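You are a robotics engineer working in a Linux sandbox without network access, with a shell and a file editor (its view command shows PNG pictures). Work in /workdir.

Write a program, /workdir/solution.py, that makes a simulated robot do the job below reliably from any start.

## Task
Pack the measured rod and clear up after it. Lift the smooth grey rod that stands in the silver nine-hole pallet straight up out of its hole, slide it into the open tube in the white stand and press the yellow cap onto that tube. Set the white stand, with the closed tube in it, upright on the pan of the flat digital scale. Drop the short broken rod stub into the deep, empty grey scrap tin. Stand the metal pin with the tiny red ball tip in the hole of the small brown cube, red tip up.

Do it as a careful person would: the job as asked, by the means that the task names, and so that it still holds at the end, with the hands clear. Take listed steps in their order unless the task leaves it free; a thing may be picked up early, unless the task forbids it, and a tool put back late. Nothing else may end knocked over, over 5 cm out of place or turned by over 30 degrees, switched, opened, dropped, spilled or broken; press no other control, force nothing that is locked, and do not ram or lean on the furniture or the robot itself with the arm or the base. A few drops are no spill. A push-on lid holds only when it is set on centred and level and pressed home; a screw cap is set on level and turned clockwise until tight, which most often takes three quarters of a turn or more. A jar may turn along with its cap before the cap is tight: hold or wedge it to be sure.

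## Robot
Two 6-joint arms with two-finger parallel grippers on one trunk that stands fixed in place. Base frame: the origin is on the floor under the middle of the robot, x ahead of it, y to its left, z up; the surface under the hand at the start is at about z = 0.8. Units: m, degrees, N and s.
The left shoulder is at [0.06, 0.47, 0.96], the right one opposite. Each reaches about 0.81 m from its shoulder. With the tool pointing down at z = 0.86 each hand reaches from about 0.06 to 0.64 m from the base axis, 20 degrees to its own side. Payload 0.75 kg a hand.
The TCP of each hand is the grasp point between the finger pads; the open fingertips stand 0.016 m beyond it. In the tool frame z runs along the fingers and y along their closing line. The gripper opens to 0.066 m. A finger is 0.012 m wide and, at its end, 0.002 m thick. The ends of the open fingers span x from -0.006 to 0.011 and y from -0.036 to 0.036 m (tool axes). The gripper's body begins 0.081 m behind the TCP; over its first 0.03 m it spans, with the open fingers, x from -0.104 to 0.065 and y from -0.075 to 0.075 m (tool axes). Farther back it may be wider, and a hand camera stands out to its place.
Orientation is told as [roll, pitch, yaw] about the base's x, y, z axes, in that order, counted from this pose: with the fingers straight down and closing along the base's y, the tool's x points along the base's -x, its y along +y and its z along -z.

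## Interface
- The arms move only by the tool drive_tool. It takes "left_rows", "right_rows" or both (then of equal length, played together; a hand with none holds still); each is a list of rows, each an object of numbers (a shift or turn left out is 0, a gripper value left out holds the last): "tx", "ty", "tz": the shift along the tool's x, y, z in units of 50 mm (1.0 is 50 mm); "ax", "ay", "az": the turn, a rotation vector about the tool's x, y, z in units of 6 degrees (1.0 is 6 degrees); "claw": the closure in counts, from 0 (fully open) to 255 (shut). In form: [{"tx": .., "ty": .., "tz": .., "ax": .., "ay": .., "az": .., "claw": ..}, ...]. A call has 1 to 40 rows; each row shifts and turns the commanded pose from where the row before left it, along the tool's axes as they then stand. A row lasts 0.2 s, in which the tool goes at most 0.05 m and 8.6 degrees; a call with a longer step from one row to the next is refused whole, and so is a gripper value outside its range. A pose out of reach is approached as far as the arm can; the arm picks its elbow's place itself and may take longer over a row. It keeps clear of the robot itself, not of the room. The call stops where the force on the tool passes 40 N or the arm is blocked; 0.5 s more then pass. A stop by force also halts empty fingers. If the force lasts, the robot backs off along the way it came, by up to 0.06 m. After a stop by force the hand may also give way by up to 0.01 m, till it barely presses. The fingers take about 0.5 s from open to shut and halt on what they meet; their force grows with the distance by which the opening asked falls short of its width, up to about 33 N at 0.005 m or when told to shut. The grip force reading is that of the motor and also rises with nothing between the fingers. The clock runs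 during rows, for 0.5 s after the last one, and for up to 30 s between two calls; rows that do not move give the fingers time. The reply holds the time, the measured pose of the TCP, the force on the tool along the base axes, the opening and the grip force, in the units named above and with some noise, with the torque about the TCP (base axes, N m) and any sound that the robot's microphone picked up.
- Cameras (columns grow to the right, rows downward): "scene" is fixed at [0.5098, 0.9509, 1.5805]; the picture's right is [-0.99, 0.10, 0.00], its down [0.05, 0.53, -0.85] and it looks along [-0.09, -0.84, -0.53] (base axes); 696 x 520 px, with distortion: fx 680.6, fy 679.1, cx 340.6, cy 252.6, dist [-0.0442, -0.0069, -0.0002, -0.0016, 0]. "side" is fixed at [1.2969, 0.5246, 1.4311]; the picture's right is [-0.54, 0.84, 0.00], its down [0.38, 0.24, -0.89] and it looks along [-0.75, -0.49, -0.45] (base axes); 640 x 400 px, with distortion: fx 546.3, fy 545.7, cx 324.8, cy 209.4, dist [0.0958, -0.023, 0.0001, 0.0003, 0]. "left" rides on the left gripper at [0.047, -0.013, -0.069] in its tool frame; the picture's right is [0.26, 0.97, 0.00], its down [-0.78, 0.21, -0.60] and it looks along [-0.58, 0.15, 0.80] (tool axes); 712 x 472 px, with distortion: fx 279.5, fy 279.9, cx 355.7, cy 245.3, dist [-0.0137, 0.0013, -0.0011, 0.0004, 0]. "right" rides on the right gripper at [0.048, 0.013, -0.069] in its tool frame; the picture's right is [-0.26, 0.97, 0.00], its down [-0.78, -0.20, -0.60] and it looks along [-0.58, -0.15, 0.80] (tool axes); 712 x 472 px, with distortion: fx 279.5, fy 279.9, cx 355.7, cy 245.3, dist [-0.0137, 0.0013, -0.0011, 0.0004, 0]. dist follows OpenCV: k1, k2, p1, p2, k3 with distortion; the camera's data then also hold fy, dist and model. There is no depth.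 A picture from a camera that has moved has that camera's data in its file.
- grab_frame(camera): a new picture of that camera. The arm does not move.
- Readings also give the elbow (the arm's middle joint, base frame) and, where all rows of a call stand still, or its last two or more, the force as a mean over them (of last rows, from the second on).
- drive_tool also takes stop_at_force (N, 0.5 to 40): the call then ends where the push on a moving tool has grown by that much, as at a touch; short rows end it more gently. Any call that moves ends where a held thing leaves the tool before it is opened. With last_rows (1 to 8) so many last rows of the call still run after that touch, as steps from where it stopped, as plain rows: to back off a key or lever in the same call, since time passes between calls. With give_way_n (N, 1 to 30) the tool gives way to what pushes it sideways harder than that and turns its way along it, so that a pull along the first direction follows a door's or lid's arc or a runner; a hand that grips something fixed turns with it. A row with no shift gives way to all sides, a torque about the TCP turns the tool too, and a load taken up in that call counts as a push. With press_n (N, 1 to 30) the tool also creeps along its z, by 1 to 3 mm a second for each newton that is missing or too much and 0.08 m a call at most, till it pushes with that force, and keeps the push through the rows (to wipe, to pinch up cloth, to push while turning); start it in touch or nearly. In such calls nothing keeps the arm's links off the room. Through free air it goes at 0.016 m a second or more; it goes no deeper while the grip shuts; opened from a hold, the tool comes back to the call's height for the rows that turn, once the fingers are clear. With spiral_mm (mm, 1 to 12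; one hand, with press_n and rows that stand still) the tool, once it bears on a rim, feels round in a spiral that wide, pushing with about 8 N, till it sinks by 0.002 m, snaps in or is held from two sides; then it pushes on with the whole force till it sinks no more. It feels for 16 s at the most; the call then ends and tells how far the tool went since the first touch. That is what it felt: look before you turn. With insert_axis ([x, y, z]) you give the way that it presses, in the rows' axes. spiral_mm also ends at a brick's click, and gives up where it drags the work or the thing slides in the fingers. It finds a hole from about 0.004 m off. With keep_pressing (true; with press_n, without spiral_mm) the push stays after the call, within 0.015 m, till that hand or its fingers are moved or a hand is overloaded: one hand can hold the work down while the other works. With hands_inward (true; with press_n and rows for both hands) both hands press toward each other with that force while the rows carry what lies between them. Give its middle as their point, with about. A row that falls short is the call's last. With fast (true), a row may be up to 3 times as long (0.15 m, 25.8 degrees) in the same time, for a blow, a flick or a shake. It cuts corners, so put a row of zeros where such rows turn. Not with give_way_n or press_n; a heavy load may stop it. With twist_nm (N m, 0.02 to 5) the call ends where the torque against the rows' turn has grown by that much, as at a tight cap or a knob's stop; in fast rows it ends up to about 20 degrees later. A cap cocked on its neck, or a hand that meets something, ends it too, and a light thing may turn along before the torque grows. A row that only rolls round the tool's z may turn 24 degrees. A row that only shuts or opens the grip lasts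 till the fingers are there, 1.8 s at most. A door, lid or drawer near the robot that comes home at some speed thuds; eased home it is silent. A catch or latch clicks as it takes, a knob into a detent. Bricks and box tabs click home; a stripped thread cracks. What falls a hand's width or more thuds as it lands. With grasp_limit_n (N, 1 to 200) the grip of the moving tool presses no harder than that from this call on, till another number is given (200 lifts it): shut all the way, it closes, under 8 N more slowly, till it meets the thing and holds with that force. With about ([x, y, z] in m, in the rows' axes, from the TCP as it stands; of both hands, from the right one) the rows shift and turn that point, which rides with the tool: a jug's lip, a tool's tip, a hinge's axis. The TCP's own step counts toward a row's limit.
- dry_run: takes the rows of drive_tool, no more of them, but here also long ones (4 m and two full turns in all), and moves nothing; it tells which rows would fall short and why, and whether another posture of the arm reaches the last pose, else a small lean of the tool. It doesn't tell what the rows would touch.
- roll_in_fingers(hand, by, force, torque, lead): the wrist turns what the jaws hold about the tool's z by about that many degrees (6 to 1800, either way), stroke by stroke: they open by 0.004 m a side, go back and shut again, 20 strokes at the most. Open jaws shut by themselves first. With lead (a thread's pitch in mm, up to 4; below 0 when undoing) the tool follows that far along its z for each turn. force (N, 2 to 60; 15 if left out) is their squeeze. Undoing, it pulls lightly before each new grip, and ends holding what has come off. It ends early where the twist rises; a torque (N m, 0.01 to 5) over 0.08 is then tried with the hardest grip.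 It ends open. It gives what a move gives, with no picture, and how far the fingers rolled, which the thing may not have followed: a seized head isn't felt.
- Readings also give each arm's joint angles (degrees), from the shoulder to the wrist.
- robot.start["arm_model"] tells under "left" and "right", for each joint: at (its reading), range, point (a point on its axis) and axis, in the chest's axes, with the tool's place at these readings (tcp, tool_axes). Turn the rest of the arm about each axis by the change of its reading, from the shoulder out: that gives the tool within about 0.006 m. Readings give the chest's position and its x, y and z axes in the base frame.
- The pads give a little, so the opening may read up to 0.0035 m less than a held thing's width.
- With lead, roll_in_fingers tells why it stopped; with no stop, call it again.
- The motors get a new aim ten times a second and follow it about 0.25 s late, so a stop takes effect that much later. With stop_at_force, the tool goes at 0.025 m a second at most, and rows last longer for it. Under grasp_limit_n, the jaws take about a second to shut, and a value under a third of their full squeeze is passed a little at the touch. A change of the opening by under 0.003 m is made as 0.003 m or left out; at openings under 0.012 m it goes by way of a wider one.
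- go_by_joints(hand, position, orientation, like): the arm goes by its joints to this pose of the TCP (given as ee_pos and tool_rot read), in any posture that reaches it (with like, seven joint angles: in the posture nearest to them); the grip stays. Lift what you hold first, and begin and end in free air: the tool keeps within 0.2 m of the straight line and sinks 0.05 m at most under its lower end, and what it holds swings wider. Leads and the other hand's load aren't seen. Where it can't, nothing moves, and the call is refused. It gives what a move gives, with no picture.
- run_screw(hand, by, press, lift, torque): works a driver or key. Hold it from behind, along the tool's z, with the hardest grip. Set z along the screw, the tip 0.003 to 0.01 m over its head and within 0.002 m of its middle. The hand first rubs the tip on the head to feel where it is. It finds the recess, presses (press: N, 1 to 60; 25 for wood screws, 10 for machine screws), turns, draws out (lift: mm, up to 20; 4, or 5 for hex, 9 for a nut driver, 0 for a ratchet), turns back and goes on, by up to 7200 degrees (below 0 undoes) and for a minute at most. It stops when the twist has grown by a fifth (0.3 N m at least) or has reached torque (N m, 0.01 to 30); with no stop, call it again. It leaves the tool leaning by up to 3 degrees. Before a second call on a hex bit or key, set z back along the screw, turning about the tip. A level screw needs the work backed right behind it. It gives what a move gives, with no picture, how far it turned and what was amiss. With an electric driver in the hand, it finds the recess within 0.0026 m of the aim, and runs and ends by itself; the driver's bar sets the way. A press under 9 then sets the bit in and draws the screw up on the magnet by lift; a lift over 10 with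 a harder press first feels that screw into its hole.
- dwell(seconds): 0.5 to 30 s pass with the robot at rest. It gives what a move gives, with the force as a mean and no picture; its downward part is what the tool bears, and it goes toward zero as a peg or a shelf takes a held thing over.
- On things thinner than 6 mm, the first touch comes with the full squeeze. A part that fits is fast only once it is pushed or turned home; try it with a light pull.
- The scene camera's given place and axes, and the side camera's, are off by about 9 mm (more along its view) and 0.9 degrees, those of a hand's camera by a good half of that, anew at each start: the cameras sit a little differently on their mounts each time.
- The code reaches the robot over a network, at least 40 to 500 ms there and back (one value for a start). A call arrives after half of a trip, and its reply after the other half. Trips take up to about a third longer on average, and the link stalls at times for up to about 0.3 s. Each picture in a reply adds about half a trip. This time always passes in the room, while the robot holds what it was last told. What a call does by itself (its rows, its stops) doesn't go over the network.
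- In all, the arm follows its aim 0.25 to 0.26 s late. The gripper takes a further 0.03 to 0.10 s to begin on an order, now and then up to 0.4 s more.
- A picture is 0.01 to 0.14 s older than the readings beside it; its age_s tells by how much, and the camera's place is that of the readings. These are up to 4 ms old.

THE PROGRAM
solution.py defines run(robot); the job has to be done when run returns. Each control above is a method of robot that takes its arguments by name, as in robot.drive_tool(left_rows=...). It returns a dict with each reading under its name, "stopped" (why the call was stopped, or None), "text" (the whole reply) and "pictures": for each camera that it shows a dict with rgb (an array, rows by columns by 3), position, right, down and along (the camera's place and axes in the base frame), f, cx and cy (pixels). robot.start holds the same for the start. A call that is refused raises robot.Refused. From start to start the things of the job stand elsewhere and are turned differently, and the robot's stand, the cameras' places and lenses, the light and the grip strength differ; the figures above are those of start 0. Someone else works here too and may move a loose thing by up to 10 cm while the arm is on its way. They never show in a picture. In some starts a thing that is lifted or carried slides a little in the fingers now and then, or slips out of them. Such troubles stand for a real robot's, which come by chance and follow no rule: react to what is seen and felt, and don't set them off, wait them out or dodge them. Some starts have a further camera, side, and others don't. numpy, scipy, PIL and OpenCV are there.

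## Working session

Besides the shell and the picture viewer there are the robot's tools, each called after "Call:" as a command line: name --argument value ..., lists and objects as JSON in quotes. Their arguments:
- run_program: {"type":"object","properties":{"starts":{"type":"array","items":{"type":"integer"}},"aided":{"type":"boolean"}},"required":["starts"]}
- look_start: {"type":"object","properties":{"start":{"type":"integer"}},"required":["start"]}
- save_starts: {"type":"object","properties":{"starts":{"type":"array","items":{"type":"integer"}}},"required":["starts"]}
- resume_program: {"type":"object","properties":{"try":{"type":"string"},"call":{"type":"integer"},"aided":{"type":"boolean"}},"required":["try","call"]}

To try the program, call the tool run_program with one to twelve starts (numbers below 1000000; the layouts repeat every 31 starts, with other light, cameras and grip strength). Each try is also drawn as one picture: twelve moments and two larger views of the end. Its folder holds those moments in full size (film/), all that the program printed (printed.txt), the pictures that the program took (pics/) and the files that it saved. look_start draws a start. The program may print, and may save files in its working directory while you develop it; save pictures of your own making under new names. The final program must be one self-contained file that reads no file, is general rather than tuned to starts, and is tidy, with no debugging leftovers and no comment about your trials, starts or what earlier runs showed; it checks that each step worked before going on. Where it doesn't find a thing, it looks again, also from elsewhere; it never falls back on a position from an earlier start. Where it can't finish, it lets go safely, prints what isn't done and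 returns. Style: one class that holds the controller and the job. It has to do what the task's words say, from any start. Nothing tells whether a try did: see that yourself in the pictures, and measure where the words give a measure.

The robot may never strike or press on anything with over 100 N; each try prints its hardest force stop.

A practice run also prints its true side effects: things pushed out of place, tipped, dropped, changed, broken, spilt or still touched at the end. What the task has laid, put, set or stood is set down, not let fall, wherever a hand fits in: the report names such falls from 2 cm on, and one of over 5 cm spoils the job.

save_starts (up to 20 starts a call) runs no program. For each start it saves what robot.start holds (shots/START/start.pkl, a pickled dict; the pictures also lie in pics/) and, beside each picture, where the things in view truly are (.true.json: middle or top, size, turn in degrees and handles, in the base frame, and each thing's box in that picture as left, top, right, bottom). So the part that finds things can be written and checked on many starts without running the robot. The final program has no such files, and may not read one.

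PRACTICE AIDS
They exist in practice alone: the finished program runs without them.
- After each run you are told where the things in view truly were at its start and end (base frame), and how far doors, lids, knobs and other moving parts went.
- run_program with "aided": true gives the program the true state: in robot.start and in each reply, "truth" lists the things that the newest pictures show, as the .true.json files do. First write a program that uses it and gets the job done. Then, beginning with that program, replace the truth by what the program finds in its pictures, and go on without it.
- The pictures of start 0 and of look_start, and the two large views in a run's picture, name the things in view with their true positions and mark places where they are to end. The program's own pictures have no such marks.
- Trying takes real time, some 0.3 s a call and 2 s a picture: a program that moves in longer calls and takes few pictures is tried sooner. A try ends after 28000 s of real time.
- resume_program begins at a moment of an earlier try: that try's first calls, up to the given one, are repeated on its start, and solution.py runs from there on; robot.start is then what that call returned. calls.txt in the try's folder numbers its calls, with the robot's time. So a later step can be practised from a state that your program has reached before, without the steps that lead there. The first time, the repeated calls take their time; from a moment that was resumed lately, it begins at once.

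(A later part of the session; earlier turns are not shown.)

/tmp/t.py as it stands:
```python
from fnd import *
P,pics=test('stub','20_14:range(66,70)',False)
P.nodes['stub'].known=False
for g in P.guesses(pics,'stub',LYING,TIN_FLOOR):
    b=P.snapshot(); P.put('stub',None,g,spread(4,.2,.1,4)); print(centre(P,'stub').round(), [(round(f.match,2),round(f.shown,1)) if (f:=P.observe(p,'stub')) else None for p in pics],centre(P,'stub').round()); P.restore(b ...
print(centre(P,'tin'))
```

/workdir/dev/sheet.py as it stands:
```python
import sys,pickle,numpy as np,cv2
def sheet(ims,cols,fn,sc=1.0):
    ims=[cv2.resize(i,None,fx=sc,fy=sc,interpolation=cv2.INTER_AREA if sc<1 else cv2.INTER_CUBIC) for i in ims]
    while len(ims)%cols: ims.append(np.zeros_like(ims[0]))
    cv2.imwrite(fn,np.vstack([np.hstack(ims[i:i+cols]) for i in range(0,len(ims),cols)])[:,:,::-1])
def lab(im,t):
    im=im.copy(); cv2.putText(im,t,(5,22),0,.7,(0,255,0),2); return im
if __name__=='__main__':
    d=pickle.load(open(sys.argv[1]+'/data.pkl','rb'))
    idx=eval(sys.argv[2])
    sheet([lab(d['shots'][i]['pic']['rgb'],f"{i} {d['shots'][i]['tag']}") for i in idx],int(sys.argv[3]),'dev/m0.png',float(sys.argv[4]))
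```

```bash
cd /workdir; cat src/60_job.py src/90_run.py
```

```text
    # ------------------------------------------------------------ handling

    def round_grips(self, name):
        """The grips on a round thing as it rests, each with the pose of the hand in the thing's axes."""
        pose, thing, heights = self.pose(name), SHAPES[name], HOLDS[name].heights
        floor = carry(pose, thing.solids[0].points)[:, 2].min()
        if abs(pose[2, 2]) > 0.95:
            heights = [heights[0] if pose[2, 2] > 0 else thing.top - heights[0]]
            angles = grid(range(0, 360, 15), 0, range(5, 55, 5)) * DEG
        else:
            angles = grid(np.arctan2(pose[1, 2], pose[0, 2]) / DEG + [0, 180], range(-24, 25, 12), range(-55, 60, 5)) * DEG
        grips = []
        for height, (heading, roll, lean), gap in itertools.product(heights, angles, (OPENINGS[name], thing.width + 9)):
            hand = shift(*carry(pose, height * UP)) @ turn(z=heading) @ turn(x=roll) @ pointing(0, lean) @ shift(*-PAD)
            # Close to the floor, a thing is taken with the very tips of the fingers.
            sunk = floor + 1 + abs(roll) * gap / 2 - carry(hand, TOES)[:, 2].min()
            grips.append(Record(pose=invert(pose) @ hand @ shift(z=min(0, sunk / hand[2, 2])), height=height, gap=gap,
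                                cost=lean ** 2 + 80 * roll ** 2 + 2 * (gap < OPENINGS[name])))
        return grips

    def grips(self, name):
        """The grips on a thing. The stand is taken by its long sides, a little behind the tube."""
        if name != "stand":
            return self.round_grips(name)
        return [Record(pose=turn(z=end) @ shift(-back, 0, 26) @ pointing(0, lean * DEG) @ shift(*-PAD),
                       gap=OPENINGS[name], cost=((lean - 35) / 20) ** 2 + ((back - 12) / 10) ** 2)
                for end in (0, np.pi) for lean in (35, 40, 45, 50, 55) for back in (15, 22, 30)]

    def apt_grips(self, name):
        """Those of the grips with which a thing can be brought into its seat."""
        if name not in SEATS:
            return self.grips(name)
        hold, grips = HOLDS[name], self.grips(name)
        for grip in grips:
            lean = np.arctan2(-grip.pose[2, 0], -grip.pose[2, 2]) / DEG
            grip.cost += ((lean - hold.lean) / 15) ** 2 + ((grip.height - hold.heights[0]) / 10) ** 2
        return [grip for grip in grips if grip.cost < 13 and grip.height > hold.heights[0] - 13]

    def round_goals(self, name, height):
        """For a grip: a cost and the hand's poses (upright and tipped) with the thing's foot at a height in its seat."""
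        def goals(grip):
            poses = [shift(*self.top(TARGETS[name])[:2], height) @ turn(z=yaw * DEG) @ grip for yaw in range(0, 360, 15)]
            return [(0, pose, pose @ shift(z=-15) @ turn(y=ROUTES[name][0][2] * DEG)) for pose in poses]

        return goals

    def resting_goals(self, name):
        """The same for setting a thing down on the bare bench, between the other things and toward its target."""
        obstacles = KDTree(self.skin(self.others(name))[:, :2])
        corners = [self.pose(other)[:2, 3] for other in self.others(name) if self.nodes[other].parent is None]
        places = [place for ends in itertools.combinations(corners, 2) for place in np.linspace(*ends, 13)]
        places = np.reshape([place for place in places if self.support(place) == 0], (-1, 2))
        rests = []
        for rest, yaw in itertools.product([UPRIGHT] if name == "stand" else [UPRIGHT, LYING], range(0, 360, 30)):
            pose = turn(z=yaw * DEG) @ resting(name, rest, 6)
            rooms = obstacles.query(places[:, None] + carry(pose, SHAPES[name].skin[::3])[:, :2])[0].min(1)
            # A thing that has to lie is handiest with its top toward the robot.
            costs = 200 / (rooms + 1) + length(places - self.top(TARGETS[name])[:2]) / 70 + lies(pose) * (5 + 3 * pose[0, 2])
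            rests += [(costs[best], shift(*places[best]) @ pose) for best in np.argsort(costs)[:40:13] if rooms[best] > 10]
        return lambda grip: [(cost, pose @ turn(z=-np.arctan2(grip[1, 2], grip[0, 2])) @ grip) for cost, pose in rests]

    def best_goal(self, hand, name, goals):
        """The cost and the pose of the best among goals for a hand that carries a thing."""
        obstacles = self.skin(self.others(name))
        ranked = [(cost + max(clumsiness(self.joints_for(hand, pose)) for pose in poses), poses) for cost, *poses in goals]
        best = np.inf, None
        for cost, poses in sorted(ranked, key=first):
            if cost >= best[0]:
                break
            cost += max(self.crowding(pose, OPENINGS[name], obstacles) for pose in poses)
            best = min(best, (cost, poses[0]), key=first)
        return best

    def plan(self, name, grips, goals):
        """Choose the hand and the grip that best take a thing to one of its goals. Where none can, the hand is None."""
        start, obstacles = self.pose(name), self.skin(self.others(name))
        picks = [(grip.cost + clumsiness(self.joints_for(hand, start @ grip.pose)), hand, grip)
                 for hand in HANDS for grip in grips]
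        best, weighed = Record(cost=np.inf, hand=None), 0
        for cost, hand, grip in sorted(picks, key=first):
            if cost >= best.cost or weighed > 100:
                break
            cost += self.crowding(shift(z=3 * lies(start)) @ start @ grip.pose, grip.gap, obstacles)
            if cost < best.cost:
                cost += self.best_goal(hand, name, goals(grip.pose))[0]
                weighed += cost < np.inf
            if cost < best.cost:
                best = Record(cost=cost, hand=hand, grip=grip)
        return best

    def apt_plan(self, name, goals):
        """The plan that takes a thing to its target; of a rod that lies, either end may become the top."""
        plan = self.plan(name, self.apt_grips(name), goals)
        if name == "rod" and lies(self.pose(name)):
            before = self.snapshot()
            self.put(name, None, self.pose(name) @ shift(z=ROD_LENGTH) @ UPSIDE_DOWN, spread(1.5, 0.5, 0.5, 2))
            reverse = self.plan(name, self.apt_grips(name), goals)
            if reverse.cost < plan.cost:
                return reverse
            self.restore(before)
        return plan

    def pick(self, name, plan, lift):
        """Take a thing and lift it straight up. Gives the hand that holds it."""
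        require(plan.hand, f"no hand can take the {name}")
        hand, grip = plan.hand, plan.grip

        def above(height):
            return shift(z=height) @ self.pose(name) @ grip.pose

        clear = max(30, self.skin([name])[:, 2].max() + 30 - above(0)[2, 3])
        self.approach(hand, name, lambda: above(clear), grip.gap)
        self.steer(hand, above(clear - 10), within=2)
        self.slide(hand, above(9), -UP, 8, within=3)
        self.watch(hand, name)
        if lies(self.pose(name)):
            self.slide(hand, above(3), -UP, 3, within=1)
            reached = self.slide(hand, above(-4), -UP, 1.5, give=3) < 7
            # Fingers that close on a slant have to keep bearing down, to stay on the floor.
            if abs(self.pose(hand)[2, 1]) < 0.1:
                self.relax(hand)
        else:
            reached = self.slide(hand, above(0), -UP, 3, give=10, within=1) < 3
        require(reached, f"the fingers did not get down to the {name}")
        self.drive(hand, [], 0)
        if not -4 < self.gap(hand) - SHAPES[name].width < 2:
            self.drive(hand, [], grip.gap)
            raise RuntimeError(f"the fingers missed the {name}")
        self.centre_in_hand(hand, name)
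        self.look(hand)
        require(self.rise(hand, lift), f"the {name} did not come up")
        return hand

    def take(self, name, goals, lift):
        """Pick up a thing, unless it is held already. One that lies too awkwardly is set down anew instead."""
        if self.nodes[name].parent not in HANDS:
            self.put_down()
            plan = self.apt_plan(name, goals)
            if not plan.hand:
                self.relocate(name)
                plan = self.apt_plan(name, goals)
            if not plan.hand:
                self.pick(name, self.plan(name, self.grips(name), self.resting_goals(name)), lift)
                self.put_down()
                raise RuntimeError(f"the {name} had to be set down anew for a better grip")
            self.pick(name, plan, lift)
        return self.nodes[name].parent

    def centre_in_hand(self, hand, name):
        """The shut fingers have drawn a thing's axis into the plane between them."""
        self.attach(name, hand)
        self.loosen(name, np.array([0.5, 3, 0.5, 3 * DEG, 0.7 * DEG, 3 * DEG]), self.pose(hand))
        view = self.nodes[name].pose
        points = np.array([[0, 0, 0], UP * SHAPES[name].top] + [[50, 0, 0]] * (SHAPES[name].period > 0))
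        slopes = np.c_[np.tile(view[1, :3], (len(points), 1)), np.cross(points, view[1, :3])] / 0.3
        self.correct(hand, name, Record(view=view, weight=slopes.T @ slopes, pull=slopes.T @ carry(view, points)[:, 1] / -0.3))

    def foot(self, name):
        """Where a held thing's foot is in the hand."""
        return self.nodes[name].pose[:3, 3]

    def aiming(self, hand, name, goals):
        """Choose how a hand holds a thing over its target.

        Gives a function for the hand's pose by the height of the thing's foot, its offset and a turn about it.
        """
        target = TARGETS[name]
        goal = self.best_goal(hand, name, goals(self.pose(hand, name)))[1]
        require(goal is not None, f"the {target} is out of reach")
        seat = shift(*-self.top(target)) @ goal @ self.pose(name, hand)

        def aim(height, offset=np.zeros(3), tip=np.zeros(3)):
            foot = (self.top(target) + seat[:3, 3]) * [1, 1, 0] + height * UP + offset
            return shift(*foot) @ turn(*tip) @ frame(seat[:3, :3]) @ self.pose(hand, name)

        return aim

    def enter(self, hand, name, aim):
        """Lead the held thing past the rim of its seat and right it; gives whether it went in."""
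        route, target = ROUTES[name], TARGETS[name]
        rim = SHAPES[target].top
        way = unit(aim(rim)[:3, :3] @ (self.foot(name) - self.nodes[hand + " camera"].pose[:3, 3]) * [1, 1, 0])

        def at(past, over, tip):
            return aim(rim + over, past * way, np.cross(UP, way) * tip * DEG)

        def height():
            return self.pose(name)[2, 3] - rim

        self.steer(hand, at(*route[0]), self.foot(name), 1.5)
        self.slide(hand, at(*route[1]), direction(at(*route[0]), at(*route[1])), 3, self.foot(name), 10, 1.5)
        self.watch(hand, target)
        for before, after in zip(route[1:], route[2:]):
            if height() > before[1] + 5.5:
                break
            if after[2] == before[2]:
                self.slide(hand, at(*after), direction(at(*before), at(*after)), 1.5, self.foot(name), 5, 0.7)
            else:
                self.glide(hand, at(*after), stride=1)
        self.watch(hand, target)
        if target in SEATS:
            self.seat(target)
        if height() < 0.6 * route[-1][1] or name == "cap" and self.snapped:
            return True
        self.rise(hand, route[0][1] - height())
        self.watch(hand, target)
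        return False

    def insert(self, name, goals, lift):
        """Take a thing to its seat and into its mouth. Gives the hand, and its pose by the height of the foot."""
        target = TARGETS[name]
        hand = self.take(name, goals, lift)
        aim = self.aiming(hand, name, goals)
        self.approach(hand, target, lambda: aim(SHAPES[target].top + ROUTES[name][0][1] + 14))
        require(any(self.enter(hand, name, aim) for _ in range(3)), f"the {name} did not get past the rim of the {target}")
        return hand, aim

    def release(self, hand, name, retreat):
        """Let go of a thing, and draw the hand away."""
        self.relax(hand)
        self.attach(name, None)
        self.loosen(name, spread(1.5, 3, 2, 1))
        self.drive(hand, [], OPENINGS[name])
        self.glide(hand, shift(z=retreat) @ self.pose(hand) @ shift(z=-retreat / 2))

    def check(self, hand, name):
        """Look at a thing that a hand has just let go of."""
        if not self.shows(self.look(hand, name), name):
            self.relocate(name)

    def put_down(self):
        """Set whatever a hand holds down on the bench."""
        for hand in HANDS:
            for name in self.riders(hand)[:1]:
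                goal = self.best_goal(hand, name, self.resting_goals(name)(self.pose(hand, name)))[1]
                require(goal is not None, f"there is no room to put the {name} down")
                self.go(hand, shift(z=25) @ goal)
                self.steer(hand, shift(z=12) @ goal, within=3)
                self.slide(hand, goal, -UP, 5, within=2)
                self.slide(hand, shift(z=-20) @ goal, -UP, 2, give=5)
                self.release(hand, name, 50)
                self.check(hand, name)

    # ------------------------------------------------------------ the steps

    def pack_rod(self):
        self.need("rod", "stand", "tube")
        hand, aim = self.insert("rod", self.round_goals("rod", 28), 26)
        toe = carry(self.pose(hand), TOES)[:, 2].min()
        low = max(TUBE_FLOOR, self.pose("rod")[2, 3] - toe + TUBE_TOP + 3)
        self.slide(hand, aim(low), -UP, 10, self.foot("rod"), give=14, within=2)
        require(self.pose("rod")[2, 3] < STAND_TOP + 15, "the rod stuck in the tube")
        self.release(hand, "rod", 30)
        self.seat("rod")
        self.check(hand, "rod")

    def cap_tube(self):
        self.need("cap", "rod")
        goals = self.round_goals("cap", TUBE_TOP)
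        if self.nodes["cap"].parent == "tube" and self.pose("cap")[2, 3] < TUBE_TOP - 2.5:
            hand = self.take("cap", goals, 0)
        else:
            hand = self.insert("cap", goals, 5)[0]
        push = self.top("tube") - 19 * UP - self.pose("cap")[:3, 3]
        self.slide(hand, shift(*push) @ self.pose(hand), -UP, 3, self.foot("cap"), give=45)
        self.presses += 1
        self.release(hand, "cap", 30)
        self.seat("cap")
        self.check(hand, "cap")

    def scale_in_view(self):
        """Whether the scene camera sees the scale where the model has it."""
        fit = self.observe(self.photograph("scene"), "scale")
        return bool(fit) and fit.match >= MATCH

    def weigh_stand(self):
        def goals(grip):
            pan = self.pose("scale") @ PAN
            return [((x * x + y * y) / 20 ** 2 + 2 * np.sin(2 * yaw * DEG) ** 2, pan @ shift(x, y) @ turn(z=yaw * DEG) @ grip)
                    for x in (-20, -10, 0) for y in (-20, -10, 0, 10, 20) for yaw in range(0, 360, 15)]

        self.put_down()
        self.need("cap", "scale")
        self.relocate("scale")
        self.park("left")
        watched = self.scale_in_view()
        hand = self.take("stand", goals, 8)
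        aim = self.aiming(hand, "stand", goals)
        self.go(hand, aim(SCALE_TOP + 30))
        # The stand hides most of the scale from the hand's own camera.
        require("scale" in self.look(hand, "stand").seen or not watched or self.scale_in_view(), "the scale has been moved")
        self.steer(hand, aim(SCALE_TOP + 16), self.foot("stand"), 3)
        self.slide(hand, aim(SCALE_TOP + 4), -UP, 5, self.foot("stand"), within=2)
        self.slide(hand, aim(SCALE_TOP - 10), -UP, 3, self.foot("stand"), give=8)
        require(abs(self.pose("stand")[2, 3] - SCALE_TOP) < 8, "the stand did not come to rest on the pan")
        self.release(hand, "stand", 65)
        self.seat("tube")
        self.check(hand, "stand")

    def scrap_stub(self):
        def goals(_):
            return [((height - 55) / 5, self.pose("tin") @ shift(z=height) @ pointing(heading * DEG, lean * DEG) @ shift(-2))
                    for height in (55, 65, 75) for heading in range(0, 360, 30) for lean in (0, 15, 30)]

        self.need("stub", "tin")
        hand = self.take("stub", goals, 5)
        aim = self.aiming(hand, "stub", goals)
        low = (self.best_goal(hand, "stub", goals(None))[1] @ self.pose("stub", hand))[2, 3]
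        self.approach(hand, "tin", lambda: aim(TIN_TOP + 30))
        self.steer(hand, aim(TIN_TOP + 10), self.foot("stub"), 3)
        require(self.slide(hand, aim(low), -UP, 12, within=3) < 12, "the stub did not get down into the tin")
        self.put("stub", None, self.pose("tin") @ resting("stub", LYING, TIN_FLOOR), np.zeros(6))
        self.nodes["stub"].known = False
        self.drive(hand, [], 22)
        self.glide(hand, shift(z=50) @ self.pose(hand))
        pictures = []
        for distance in (170, 200, 230, 180, 210):
            pictures += self.look_at(self.top("tin"), distance, pictures[-1:], ["tin", "stub"])
            if len(pictures) > 1 and self.find(pictures, "stub", [(LYING, TIN_FLOOR), (UPRIGHT, TIN_FLOOR)]):
                return
        self.search("stub")

    def stand_pin(self):
        self.need("pin", "cube")
        hand = self.insert("pin", self.round_goals("pin", CUBE_FLOOR + 5), 8)[0]
        down = shift(z=CUBE_FLOOR + 1 - self.pose("pin")[2, 3])
        self.slide(hand, down @ self.pose(hand), -UP, 5, self.foot("pin"), give=10, within=1.5)
        require(self.pose("pin")[2, 3] < CUBE_TOP - 15, "the pin stuck in the cube")
        self.release(hand, "pin", 45)
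        self.seat("pin")
        self.check(hand, "pin")

    def done(self, name):
        """Whether a thing has been seen in its final place."""
        if name not in self.known():
            return False
        node = self.nodes[name]
        if name == "stub":
            return self.support(self.top(name)) == TIN_FLOOR
        if name == "stand":
            place = invert(PAN) @ self.pose(name, "scale")
            return length(place[:2, 3]) < 36 and abs(place[2, 3]) < 4 and tilt(place) < 4 * DEG
        fast = name != "cap" or self.snapped or self.presses >= 3
        return fast and node.parent == SEATS[name][0] and node.pose[2, 3] < SEATS[name][1] + 2

    def attempt(self, step, name=None):
        """Carry out a step until it has got a thing to its place, or else until it has run through once.

        After every three setbacks, what is in hand is set down and taken anew.
        """
        for count in range(ATTEMPTS):
            if self.done(name):
                break
            try:
                if count % 3 == 0:
                    self.put_down()
                step()
                if name is None:
                    break
            except (RuntimeError, self.robot.Refused) as setback:
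                print(f"Setback: {setback}.")
        return self.done(name)

    def withdraw(self):
        self.put_down()
        for hand in HANDS:
            self.park(hand)

    def work(self):
        """Do the steps, look over the packed tube, and make good in a second round what is still amiss."""
        self.attempt(self.survey)
        for last_round in (False, True):
            for name, step in (("rod", self.pack_rod), ("cap", self.cap_tube), ("stand", self.weigh_stand)):
                if not self.attempt(step, name):
                    break
            self.attempt(self.scrap_stub, "stub")
            self.attempt(self.stand_pin, "pin")
            if self.done("stand") and not last_round:
                self.attempt(lambda: self.relocate("cap"))
        self.attempt(self.withdraw)
        for name, target in TARGETS.items():
            if not self.done(name):
                print(f"Not done: the {name} has not been seen in its place at the {target}.")


def run(robot):
    Packer(robot).work()
```

```bash
cd /workdir/dev; cat wrap.py; cat lg; cat py; cat ed.py; cat drops.py; cat fnd.py; cat t.py
```

```text
"dev wrapper: logs calls and saves snapshots"
import sys,time,pickle,os,traceback,shutil
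sys.path[:0]=['/workdir','/workdir/dev']
from ov import *
np.set_printoptions(precision=1,suppress=True,linewidth=220)
F=lambda v:'['+' '.join('%.1f'%x for x in v)+']'
U6=np.array([1,1,1,DEG,DEG,DEG])
class Dev(Packer):
    def __init__(s,robot):
        s.f=open('log.txt','w'); s.n=0; s.np=0; s.depth=0; s.calls=[]; os.makedirs('s',exist_ok=True); shutil.copy('/workdir/job.py','job_used.py')
        class Proxy:
            start=robot.start; Refused=robot.Refused
            def __getattr__(p,k):
                def f(**a):
                    r=getattr(robot,k)(**a); s.n+=1
                    if k=='grab_frame': s.shot=r
                    else:
                        s.calls.append((s.n,k,a,r))
                        if r.get('stopped'): s.say('STOPPED',r['stopped'],loud=True)
                        for key in r:
                            if not key.startswith(('left','right','chest','stop')) and key not in('t','stopped','text','pictures','truth'): s.say('NOTE',key,r[key],loud=True)
                    return r
                return f
        super().__init__(Proxy())
        pickle.dump({k:v for k,v in robot.start.items()},open('start.pkl','wb'))
    def say(s,*a,loud=False):
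        print('%3d'%s.n+' '*s.depth,*a,file=s.f,flush=True)
    def drive(s,hand,aims,gap=None,**o):
        ok=super().drive(hand,aims,gap,**o); P=s.pose(hand); x=''
        if getattr(s,'goal',None) and s.goal[0]==hand: x='miss '+F(Packer.miss(s,*s.goal)@turn(z=s.joints(hand)[0])[:3,:3])+' rot '+F(to_step(invert(P)@s.goal[1])[3:]/DEG)
        s.say('.',hand[0],len(aims),F(P[:3,3]),'lag',F((s.command[hand]-read_pose(s.reply,hand))[:3,3]),'gap %.1f'%s.gap(hand),'Fz %.0f'%s.reply[hand+'_force'][2],x,o or '')
        return ok
    def photograph(s,hand):
        p=super().photograph(hand); s.np+=1; p.no=s.np; s.pic=p; shot=s.shot['pictures'][hand]
        s.rec=dict(shot={**shot,'rgb':cv2.imencode('.png',shot['rgb'])[1]},hand=hand,reply=s.reply,before=s.snapshot(),truth=s.shot.get('truth'),call=s.n,command=dict(s.command))
        s.dump(); return p
    def dump(s):
        s.rec['after']=s.snapshot(); s.rec['matches']={n:f.match for n,f in getattr(s.pic,'fits',{}).items()}
        pickle.dump(s.rec,open('s/%03d.pkl'%s.np,'wb'))
    def look(s,hand,*a,**k):
        p=super().look(hand,*a,**k); s.dump()
        s.say('PIC',p.no,hand[0],' '.join('%s %.2f%s'%(n,f.match,'!%.0f'%f.surprise if f.surprise>12 else '') for n,f in p.fits.items()),' '.join('| %s in hand %s ax %s'%(n,F(s.nodes[n].pose[:3,3]),F([np.arctan2(-s.nodes[n].pose[0,2],-s.nodes[n].pose[2,2])/DEG,s.nodes[n].pose[1,2]/DEG])) for n in s.riders(hand)[:1]))
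        return p
    def state(s):
        s.say('STATE',' '.join('%s%s'%(n,F(centre(s,n))) for n in s.known()))
def traced(name):
    def f(s,*a,**k):
        s.say('>',name,*[x for x in a if isinstance(x,(str,int,float))]); s.depth+=1; old=getattr(s,'goal',None); t=time.process_time()
        if name in('steer','slide'): i=2 if name=='steer' else 4; s.goal=(a[0],a[1],a[i] if len(a)>i else k.get('point',PAD))
        try: r=getattr(Packer,name)(s,*a,**k)
        finally: s.depth-=1; s.goal=old
        if isinstance(r,(bool,np.bool_,float,str)) or r is None and name not in('calibrate','park'): s.say('<',name,'%.1f'%r if isinstance(r,float) else r,'cpu %.1f'%(time.process_time()-t) if time.process_time()-t>1.5 else '')
        if name in('pick','enter') or name=='release' and a[1]=='stand': s.say('JOINTS',name,a[name!='pick'],np.round(s.joints(r if name=='pick' else a[0])/DEG).astype(int))
        if name=='plan': s.say('JOINTS plan',a[0],r.hand and r.hand[0],'%.1f'%r.cost,*(['h%s g%d rel%.0f roll%.0f'%(getattr(r.grip,'height',''),r.grip.gap,np.arctan2(-r.grip.pose[2,0],-r.grip.pose[2,2])/DEG,(s.pose(a[0])@r.grip.pose)[2,1]/DEG)] if r.hand else []),'%.0fs'%(time.process_time()-t))
        if s.depth==0: s.state()
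        return r
    return f
QUIET='appearance is_scenery evidence grips label lookers look_from sweep watch apt_grips apt_plan resting_goals take withdraw relax seat middle shows aiming insert free_places check approach lineage others top unsettle track overlaps relief done need attempt put_down expect aim_at foot rise marks_in_sight best_goal round_grips round_goals attach centre_in_hand drive follow line glide nudge miss joints gap joints_for add_node chain relative pose known riders put loosen assume correct snapshot restore blockers observe photograph look bench_map support guesses options skin crowding viewpoints novelty travel park work go look_at'.split()
for name,v in list(vars(Packer).items()):
    if callable(v) and name[0]!='_' and name not in QUIET and name not in vars(Dev) and not isinstance(v,staticmethod): setattr(Dev,name,traced(name))
def main(robot,body=lambda P:P.work()):
    P=Dev(robot); job.print=lambda m:P.say('SETBACK',m[9:]) if m.startswith('Setback') else print(m[:20])
    try: body(P)
    except Exception: traceback.print_exc(file=P.f); print(traceback.format_exc()[-80:])
    finally:
        P.say('END t',P.reply['t'],'cpu %.0f'%time.process_time()); pickle.dump(dict(calls=P.calls,final=P.snapshot()),open('calls.pkl','wb'))
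def resume(robot,run,pic,body):
    "go on from the state after picture pic of an earlier run (resume_program at that picture's call)"
    a,b=run.split('_'); run='/workdir/runs/%03d_start%s'%(int(a),b); d=pickle.load(open(run+'/s/%03d.pkl'%pic,'rb'))
    class R:
        start=pickle.load(open(run+'/start.pkl','rb'))
        def __getattr__(s,k): return getattr(robot,k)
    def go(P):
        P.reply,P.command=d['reply'],dict(d['command']); P.restore(d['after']); body(P)
    main(R(),go)
def dropping(names,seed=0):
    "let go of each of the things once, early in its first travel"
    names=list(names); rng=np.random.default_rng(seed)
    def follow(s,hand,path,gap=None,afresh=False):
        held=s.riders(hand)[:1]
        if afresh and held and held[0] in names:
            names.remove(held[0]); k=1+int(rng.uniform(.05,.6)*len(path)); Packer.follow(s,hand,path[:k],gap,afresh)
            s.say('DROP',held[0],F(centre(s,held[0]))); s.drive(hand,[],SHAPES[held[0]].width+3.5); s.drive(hand,[shift(z=25*(held[0]=='stand'))@s.command[hand]]); s.drive(hand,[],0); path=path[k:] or path[-1:]
        return Packer.follow(s,hand,path,gap,afresh)
    Dev.follow=follow
def start_number(robot):
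    K=pickle.load(open('/workdir/dev/keys.pkl','rb')); return int(np.argmin(length(K-robot.start['pictures']['scene']['position'])))
#!/bin/bash
# lg 10_22 from to [grep -v pattern]
d=$(printf "/workdir/runs/%03d_start%s" ${1%_*} ${1#*_})
awk -v a=$2 -v b=$3 '$1>=a && $1<=b' $d/log.txt | grep -v "STATE\|< rise\|< steer\|None${4:+\\|$4}" | sed 's/^ *//; s/  */ /g' | cut -c1-${W:-200}
#!/bin/bash
cd /workdir/dev; OMP_NUM_THREADS=1 PYTHONPATH=/workdir/dev:$PYTHONPATH exec python3 "$@"
def sub(f,a,b):
    import glob
    f=glob.glob('/workdir/src/%s*'%f)[0] if isinstance(f,int) else f
    s=open(f).read(); assert s.count(a)==1,(f,a,s.count(a)); open(f,'w').write(s.replace(a,b))
def method(name,text,after=None):
    "replace (or add after another) a def in src"
    import glob,re
    for f in sorted(glob.glob('/workdir/src/*.py')):
        s=open(f).read(); m=re.search(r'^( *)def %s\(.*?\n(?=\n+(?:\1|)[^ \n]|\n*\Z)'%(after or name),s,re.S|re.M)
        if m:
            text=text.strip('\n')+'\n' if text else ''
            gap='\n' if m.group(1) else '\n\n'
            new=s[:m.end()]+gap+text+s[m.end():] if after else s[:m.start()]+text+s[m.end()+(0 if text else len(gap)):]
            open(f,'w').write(new); return
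    raise KeyError(after or name)
"plans for random drop poses"
from fake import *
rng=np.random.default_rng(int(sys.argv[3]) if len(sys.argv)>3 else 0); name=sys.argv[1]; out=[]
for k in range(int(sys.argv[2])):
    n=int(rng.integers(31)); P=Packer(R(n)); fill(P,n); c=P.middle(name)[:2]; P.nodes[name].known=False
    if name!='rod': P.seat('rod')
    if name in('stub','pin'): P.seat('cap'); P.put('stand',None,P.pose('scale')@PAN,np.zeros(6))
    while True:
        xy=c+rng.normal(0,45,2); rest=UPSIDE_DOWN if name=='cap' and rng.random()<.2 else LYING; yaw=rng.uniform(-180,180)
        pose=shift(*xy)@turn(z=yaw*DEG)@resting(name,rest,P.support(xy)); pts=carry(pose,SHAPES[name].skin)
        if all(outside(SHAPES[o].solids[0].planes,carry(invert(P.pose(o)),pts+[0,0,6])).min()>0 for o in P.known()): break
    P.put(name,None,pose,np.zeros(6)); t=time.process_time()
    G=P.round_goals(name,dict(rod=28,cap=94,pin=13)[name]) if name!='stub' else lambda _:[(0,P.pose("tin")@shift(z=65)@pointing(h*DEG,l*DEG)) for h in range(0,360,30) for l in(0,15,30)]
    p=P.apt_plan(name,G); how='direct'
    if not p.hand: p=P.plan(name,P.grips(name),P.resting_goals(name)); how='SETDOWN' if p.hand else 'NONE!!!'
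    room=min(outside(SHAPES[o].solids[0].planes[:16],carry(invert(P.pose(o)),pts)).min() for o in P.others(name))
    print(n,(xy-c).round(),'yaw %.0f z%.0f room %.0f'%(yaw,pose[2,3],room),how,*([p.hand[0],'%.0f h%d g%d rel%.0f roll%.0f'%(p.cost,p.grip.height,p.grip.gap,np.arctan2(-p.grip.pose[2,0],-p.grip.pose[2,2])/DEG,(P.pose(name)@p.grip.pose)[2,1]/DEG)] if p.hand else []),'%.0fs'%(time.process_time()-t),flush=True)
"offline find: fnd.py name run:pics ..."
from show import *
import time
def test(name,spec,verbose=True):
    run,idx=spec.split(':'); idx=list(eval('['+idx+']')) if '(' not in idx else list(eval(idx))
    pics=[load(run,i)[1] for i in idx]; P=load(run,idx[-1])[0]
    tr={}
    for p in pics: tr.update(true_centres(p.d['truth']))
    t=time.time(); O=P.observe; log=[]
    def obs(p,n):
        f=O(p,n); log.append((p,f,centre(P,n),tilt(P.pose(n)))); return f
    P.observe=obs
    ok=P.find(pics,name)
    print(spec,ok,centre(P,name).round() if ok else '', 'tilt %.0f'%(tilt(P.pose(name))/DEG),'true',tr.get(name,np.zeros(3)).round(),'%.1fs'%(time.time()-t))
    if verbose:
        rows=[]
        for k in range(0,len(log),len(pics)):
            L=log[k:k+len(pics)]; ev=sum(f.shown*(f.match-.5) for _,f,_,_ in L if f)
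            rows.append((ev,'   ev %.2f %s t%.0f '%(ev,L[-1][2].round(),L[-1][3]/DEG)+' '.join('%.2f/%.1f'%(f.match,f.shown) if f else '-' for _,f,_,_ in L)))
        for e,r in sorted(rows,reverse=True)[:3]: print(r)
    return P,pics
if __name__=='__main__':
    for spec in sys.argv[2:]: test(sys.argv[1],spec)
from show import *
import time
for name,run,a in [('rod','19_16',22),('rod','23_29',22),('rod','18_0',37),('rod','23_28',23),('rod','23_30',22),('pin','18_9',73)]:
    pics=[load(run,i)[1] for i in range(a,a+4)]; P=load(run,a+3)[0]; tr={}
    for p in pics: tr.update(true_centres(p.d['truth']))
    g=tr[name]+centre(P,'pallet')-tr['pallet']; P.nodes[name].known=False; t=time.time(); S=P.slants(pics,name,g+[30,30,40]); print(run,'true',g.round(),'%.1fs'%(time.time()-t)); b=P.snapshot()
    for k,s in enumerate(S[::2]):
        P.put(name,None,s,np.zeros(6)); P.loosen(name,spread(4,10,2.5,1),s@shift(z=50)); c=centre(P,name)
        F=[P.observe(p,name) for p in pics]; ev=sum(f.shown*(f.match-.5) for f in F if f)
        if ev>0 or length(c-g)<20: print('   ',k,c.round(),'t%.0f'%(tilt(s)/DEG),'ev %.2f'%ev,*['%.2f'%f.match if f else '-' for f in F],centre(P,name).round(),'t%.0f'%(tilt(P.pose(name))/DEG))
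        P.restore(b)
```

```bash
cd /workdir/dev; ls ../runs | tail -30; grep -n "pic 4[5-9]\|pic 5[0-9]\|Setback" ../runs/023_start23/printed.txt | cut -c1-260 | head -40; ls ../runs/023_start23
```

```text
018_start0
018_start27
018_start4
018_start6
018_start7
018_start9
019_start10
019_start12
019_start14
019_start16
019_start17
019_start24
019_start7
019_start8
020_start10
020_start14
020_start18
020_start19
020_start20
020_start8
021_start18
022_start18
023_start21
023_start23
023_start25
023_start26
023_start28
023_start29
023_start30
023_start32
calls.pkl
calls.txt
film
film.png
job_used.py
log.txt
pics
printed.txt
s
solution.py
start.pkl
```

```bash
cd /workdir/dev; grep "PIC\|SETBACK" ../runs/023_start23/log.txt | sed 's/  */ /g' | awk '($3>=42 && $3<=62) || /SETBACK/' | cut -c1-200; cat show.py; cat crop.py; cat ov.py
```

```text
282 PIC 42 r scale 1.00 stand 0.99 tube 0.93 cap 0.83 | cap in hand [9.8 0.3 19.7] ax [24.8 -0.2]
297 PIC 43 r scale 1.00 stand 0.97 tube 0.89 cap 0.81 | cap in hand [9.8 0.3 19.8] ax [24.8 -0.2]
303 PIC 44 r scale 1.00 stand 1.00 cap 0.99 
305 PIC 45 r stand 1.00 tin 0.73 scale 1.00 
309 PIC 47 r cap 0.97 tube 0.91 stand 0.98 
314 PIC 48 r cap 0.84 tube 0.90 stand 0.98 
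319 PIC 49 r stand 0.91 cap 0.79 tube 0.93 | stand in hand [5.8 0.6 33.8] ax [39.7 -0.2]
326 SETBACK the stand slipped out of the fingers.
329 PIC 50 r pallet 0.90 scale 1.00 stub 0.93 
332 PIC 51 r pallet 0.97 scale 0.98 cube 0.96 tin 0.78 pin 0.96 stub 0.94 
334 PIC 52 r pallet 1.00 scale 1.00 cube 0.90 tin 0.53 pin 0.71 stub 0.81 
337 PIC 53 l scale 0.73 tin 0.90 
340 PIC 54 r scale 1.00 tin 0.86 cap 0.90 tube 1.00 stand 0.70 
343 PIC 55 r pallet 0.99 scale 0.99 cube 0.97 tin 0.73 cap 0.97 pin 0.86 stub 0.94 stand 0.50 
345 PIC 56 r pallet 0.88 cap 0.86 tube 0.83 stand 0.78 
348 PIC 57 r pallet 0.90 scale 0.94 cube 0.94 pin 0.79 
350 PIC 58 r pallet 0.94 scale 0.97 pin 0.61 stub 0.95 
353 PIC 59 l scale 0.70 tin 0.91 
356 PIC 60 r scale 0.99 tin 0.85 cap 0.93 tube 1.00 stand 0.70 
359 PIC 61 r pallet 1.00 scale 1.00 cube 0.97 tin 0.70 cap 1.00!13 pin 0.90 stub 0.97 stand 0.50 
361 PIC 62 r pallet 0.88 cap 0.91 tube 0.83 stand 0.79 
406 SETBACK the stand was not found.
477 SETBACK the stand was not found.
477 SETBACK the stand was not found.
477 SETBACK the stand was not found.
477 SETBACK the stand was not found.
477 SETBACK the stand was not found.
477 SETBACK the stand was not found.
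477 SETBACK the stand was not found.
477 SETBACK the stand was not found.
499 SETBACK the stub slipped out of the fingers.
544 SETBACK the stub was not found.
597 SETBACK the stub was not found.
597 SETBACK the stub was not found.
597 SETBACK the stub was not found.
597 SETBACK the stub was not found.
597 SETBACK the stub was not found.
597 SETBACK the stub was not found.
597 SETBACK the stub was not found.
597 SETBACK the stub was not found.
621 SETBACK the pin slipped out of the fingers.
687 SETBACK the pin had to be set down anew for a better grip.
743 SETBACK the stand was not found.
743 SETBACK the stand was not found.
743 SETBACK the stand was not found.
743 SETBACK the stand was not found.
743 SETBACK the stand was not found.
743 SETBACK the stand was not found.
743 SETBACK the stand was not found.
743 SETBACK the stand was not found.
743 SETBACK the stand was not found.
743 SETBACK the stand was not found.
743 SETBACK the stub was not found.
743 SETBACK the stub was not found.
743 SETBACK the stub was not found.
743 SETBACK the stub was not found.
743 SETBACK the stub was not found.
743 SETBACK the stub was not found.
743 SETBACK the stub was not found.
743 SETBACK the stub was not found.
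743 SETBACK the stub was not found.
743 SETBACK the stub was not found.
"show.py run 'pic list' cols scale [crop x0,y0,x1,y1] [raw]"
from ov import *
import pickle,glob
from sheet import sheet,lab
def rundir(r):
    a,b=r.split('_'); return '/workdir/runs/%03d_start%s'%(int(a),b)
def load(run,i,when='after'):
    run=rundir(run); d=pickle.load(open(run+'/s/%03d.pkl'%i,'rb')); d['shot']['rgb']=cv2.imdecode(d['shot']['rgb'],-1)
    r=Record(start=pickle.load(open(run+'/start.pkl','rb')),grab_frame=lambda camera:{'pictures':{camera:d['shot']}})
    P=Packer(r); P.reply=d['reply']; P.restore(d[when]); P.command=d['command']; pic=P.photograph(d['hand']); pic.matches=d['matches']; pic.rgb=d['shot']['rgb']; pic.d=d
    return P,pic
if __name__=='__main__':
    import os; os.system('rm -f /workdir/dev/m0.png')
    ims=[]; z=float(sys.argv[3]); crop=eval(sys.argv[4]) if len(sys.argv)>4 else None
    for spec in sys.argv[1].split():
        run,idx=spec.split(':'); idx=eval(idx)
        for i in ([idx] if isinstance(idx,int) else idx):
            P,pic=load(run,i); im=overlay(P,pic,pic.rgb,z,[] if len(sys.argv)>5 else None)
            if crop: im=im[int(crop[1]*z):int(crop[3]*z),int(crop[0]*z):int(crop[2]*z)]
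            ims.append(lab(im,'%s:%d'%(run,i)))
    sheet(ims,int(sys.argv[2]),'/workdir/dev/m0.png')
"crop.py name 'run:pics ...' cols zoom half [ov]: crops around the true place"
from show import *
name=sys.argv[1]; z=float(sys.argv[4]); h=int(sys.argv[5]); ims=[]
for spec in sys.argv[2].split():
    run,idx=spec.split(':'); idx=eval(idx); idx=[idx] if isinstance(idx,int) else idx
    L=[load(run,i) for i in idx]; c=None
    for P,p in L: c=true_centres(p.d['truth']).get(name) if c is None else c
    for i,(P,p) in zip(idx,L):
        c=true_centres(p.d['truth']).get(name,c)
        u=(project(p,carry(invert(P.pose(p.camera)),c)).clip(0,p.size)*z).astype(int); H=int(h*z)
        im=np.pad(overlay(P,p,p.rgb,z,[name] if len(sys.argv)>6 and name in P.known() else []),((H,H),(H,H),(0,0)))
        ims.append(lab(im[u[1]:u[1]+2*H,u[0]:u[0]+2*H].copy(),'%s:%d'%(run,i)))
sheet(ims,int(sys.argv[3]),'m0.png')
import sys; sys.path[:0]=['/workdir','/workdir/dev']
import job; from job import *
def overlay(P,pic,rgb,z=1,names=None):
    im=cv2.resize(rgb,None,fx=z,fy=z,interpolation=cv2.INTER_CUBIC if z>1 else cv2.INTER_AREA) if z!=1 else rgb.copy()
    for n in (P.known() if names is None else names):
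        v=P.pose(n,pic.camera); m=outline(SHAPES[n],v,4/pic.focal[0]); X=carry(v,m[:,:3])
        if not len(X): continue
        k=in_sight(pic,X,P.blockers(pic,n,invert(P.pose(pic.camera)))); q=getattr(pic,'matches',{}).get(n)
        col=(0,128,255) if q is None else (0,255,0) if q>=MATCH else (255,0,0)
        for u in (project(pic,X[k])+.5)*z-.5: cv2.circle(im,tuple(np.round(u).astype(int)),0 if z<2 else 1,col,-1)
    return im
NAMES=dict(pallet='aluminium rod pallet',stand='tube stand',tube='packing tube',cube='master pin stand',cap='tube cap',scale='flat digital scale',rod='carbide rod blank',stub='broken rod stub',tin='carbide scrap tin',pin='ruby tipped master pin')
MID=dict(pallet=33,stand=20,tube=50,cube=20,cap=14,scale=9,rod=50,stub=15,tin=38,pin=44)
def true_centres(tr):
    t={a['name']:a for a in tr or []}
    return {n:1000*np.array(t[k]['centre'])-BENCH_TOP-[5*(n=='pallet'),0,0] for n,k in NAMES.items() if k in t}
def centre(P,n): return carry(P.pose(n),[0,0,MID[n]])
```

```bash
cd /workdir/dev; ./py crop.py stand "23_23:54,55,56" 3 1.5 150 ov
```

```text
(no output)
```

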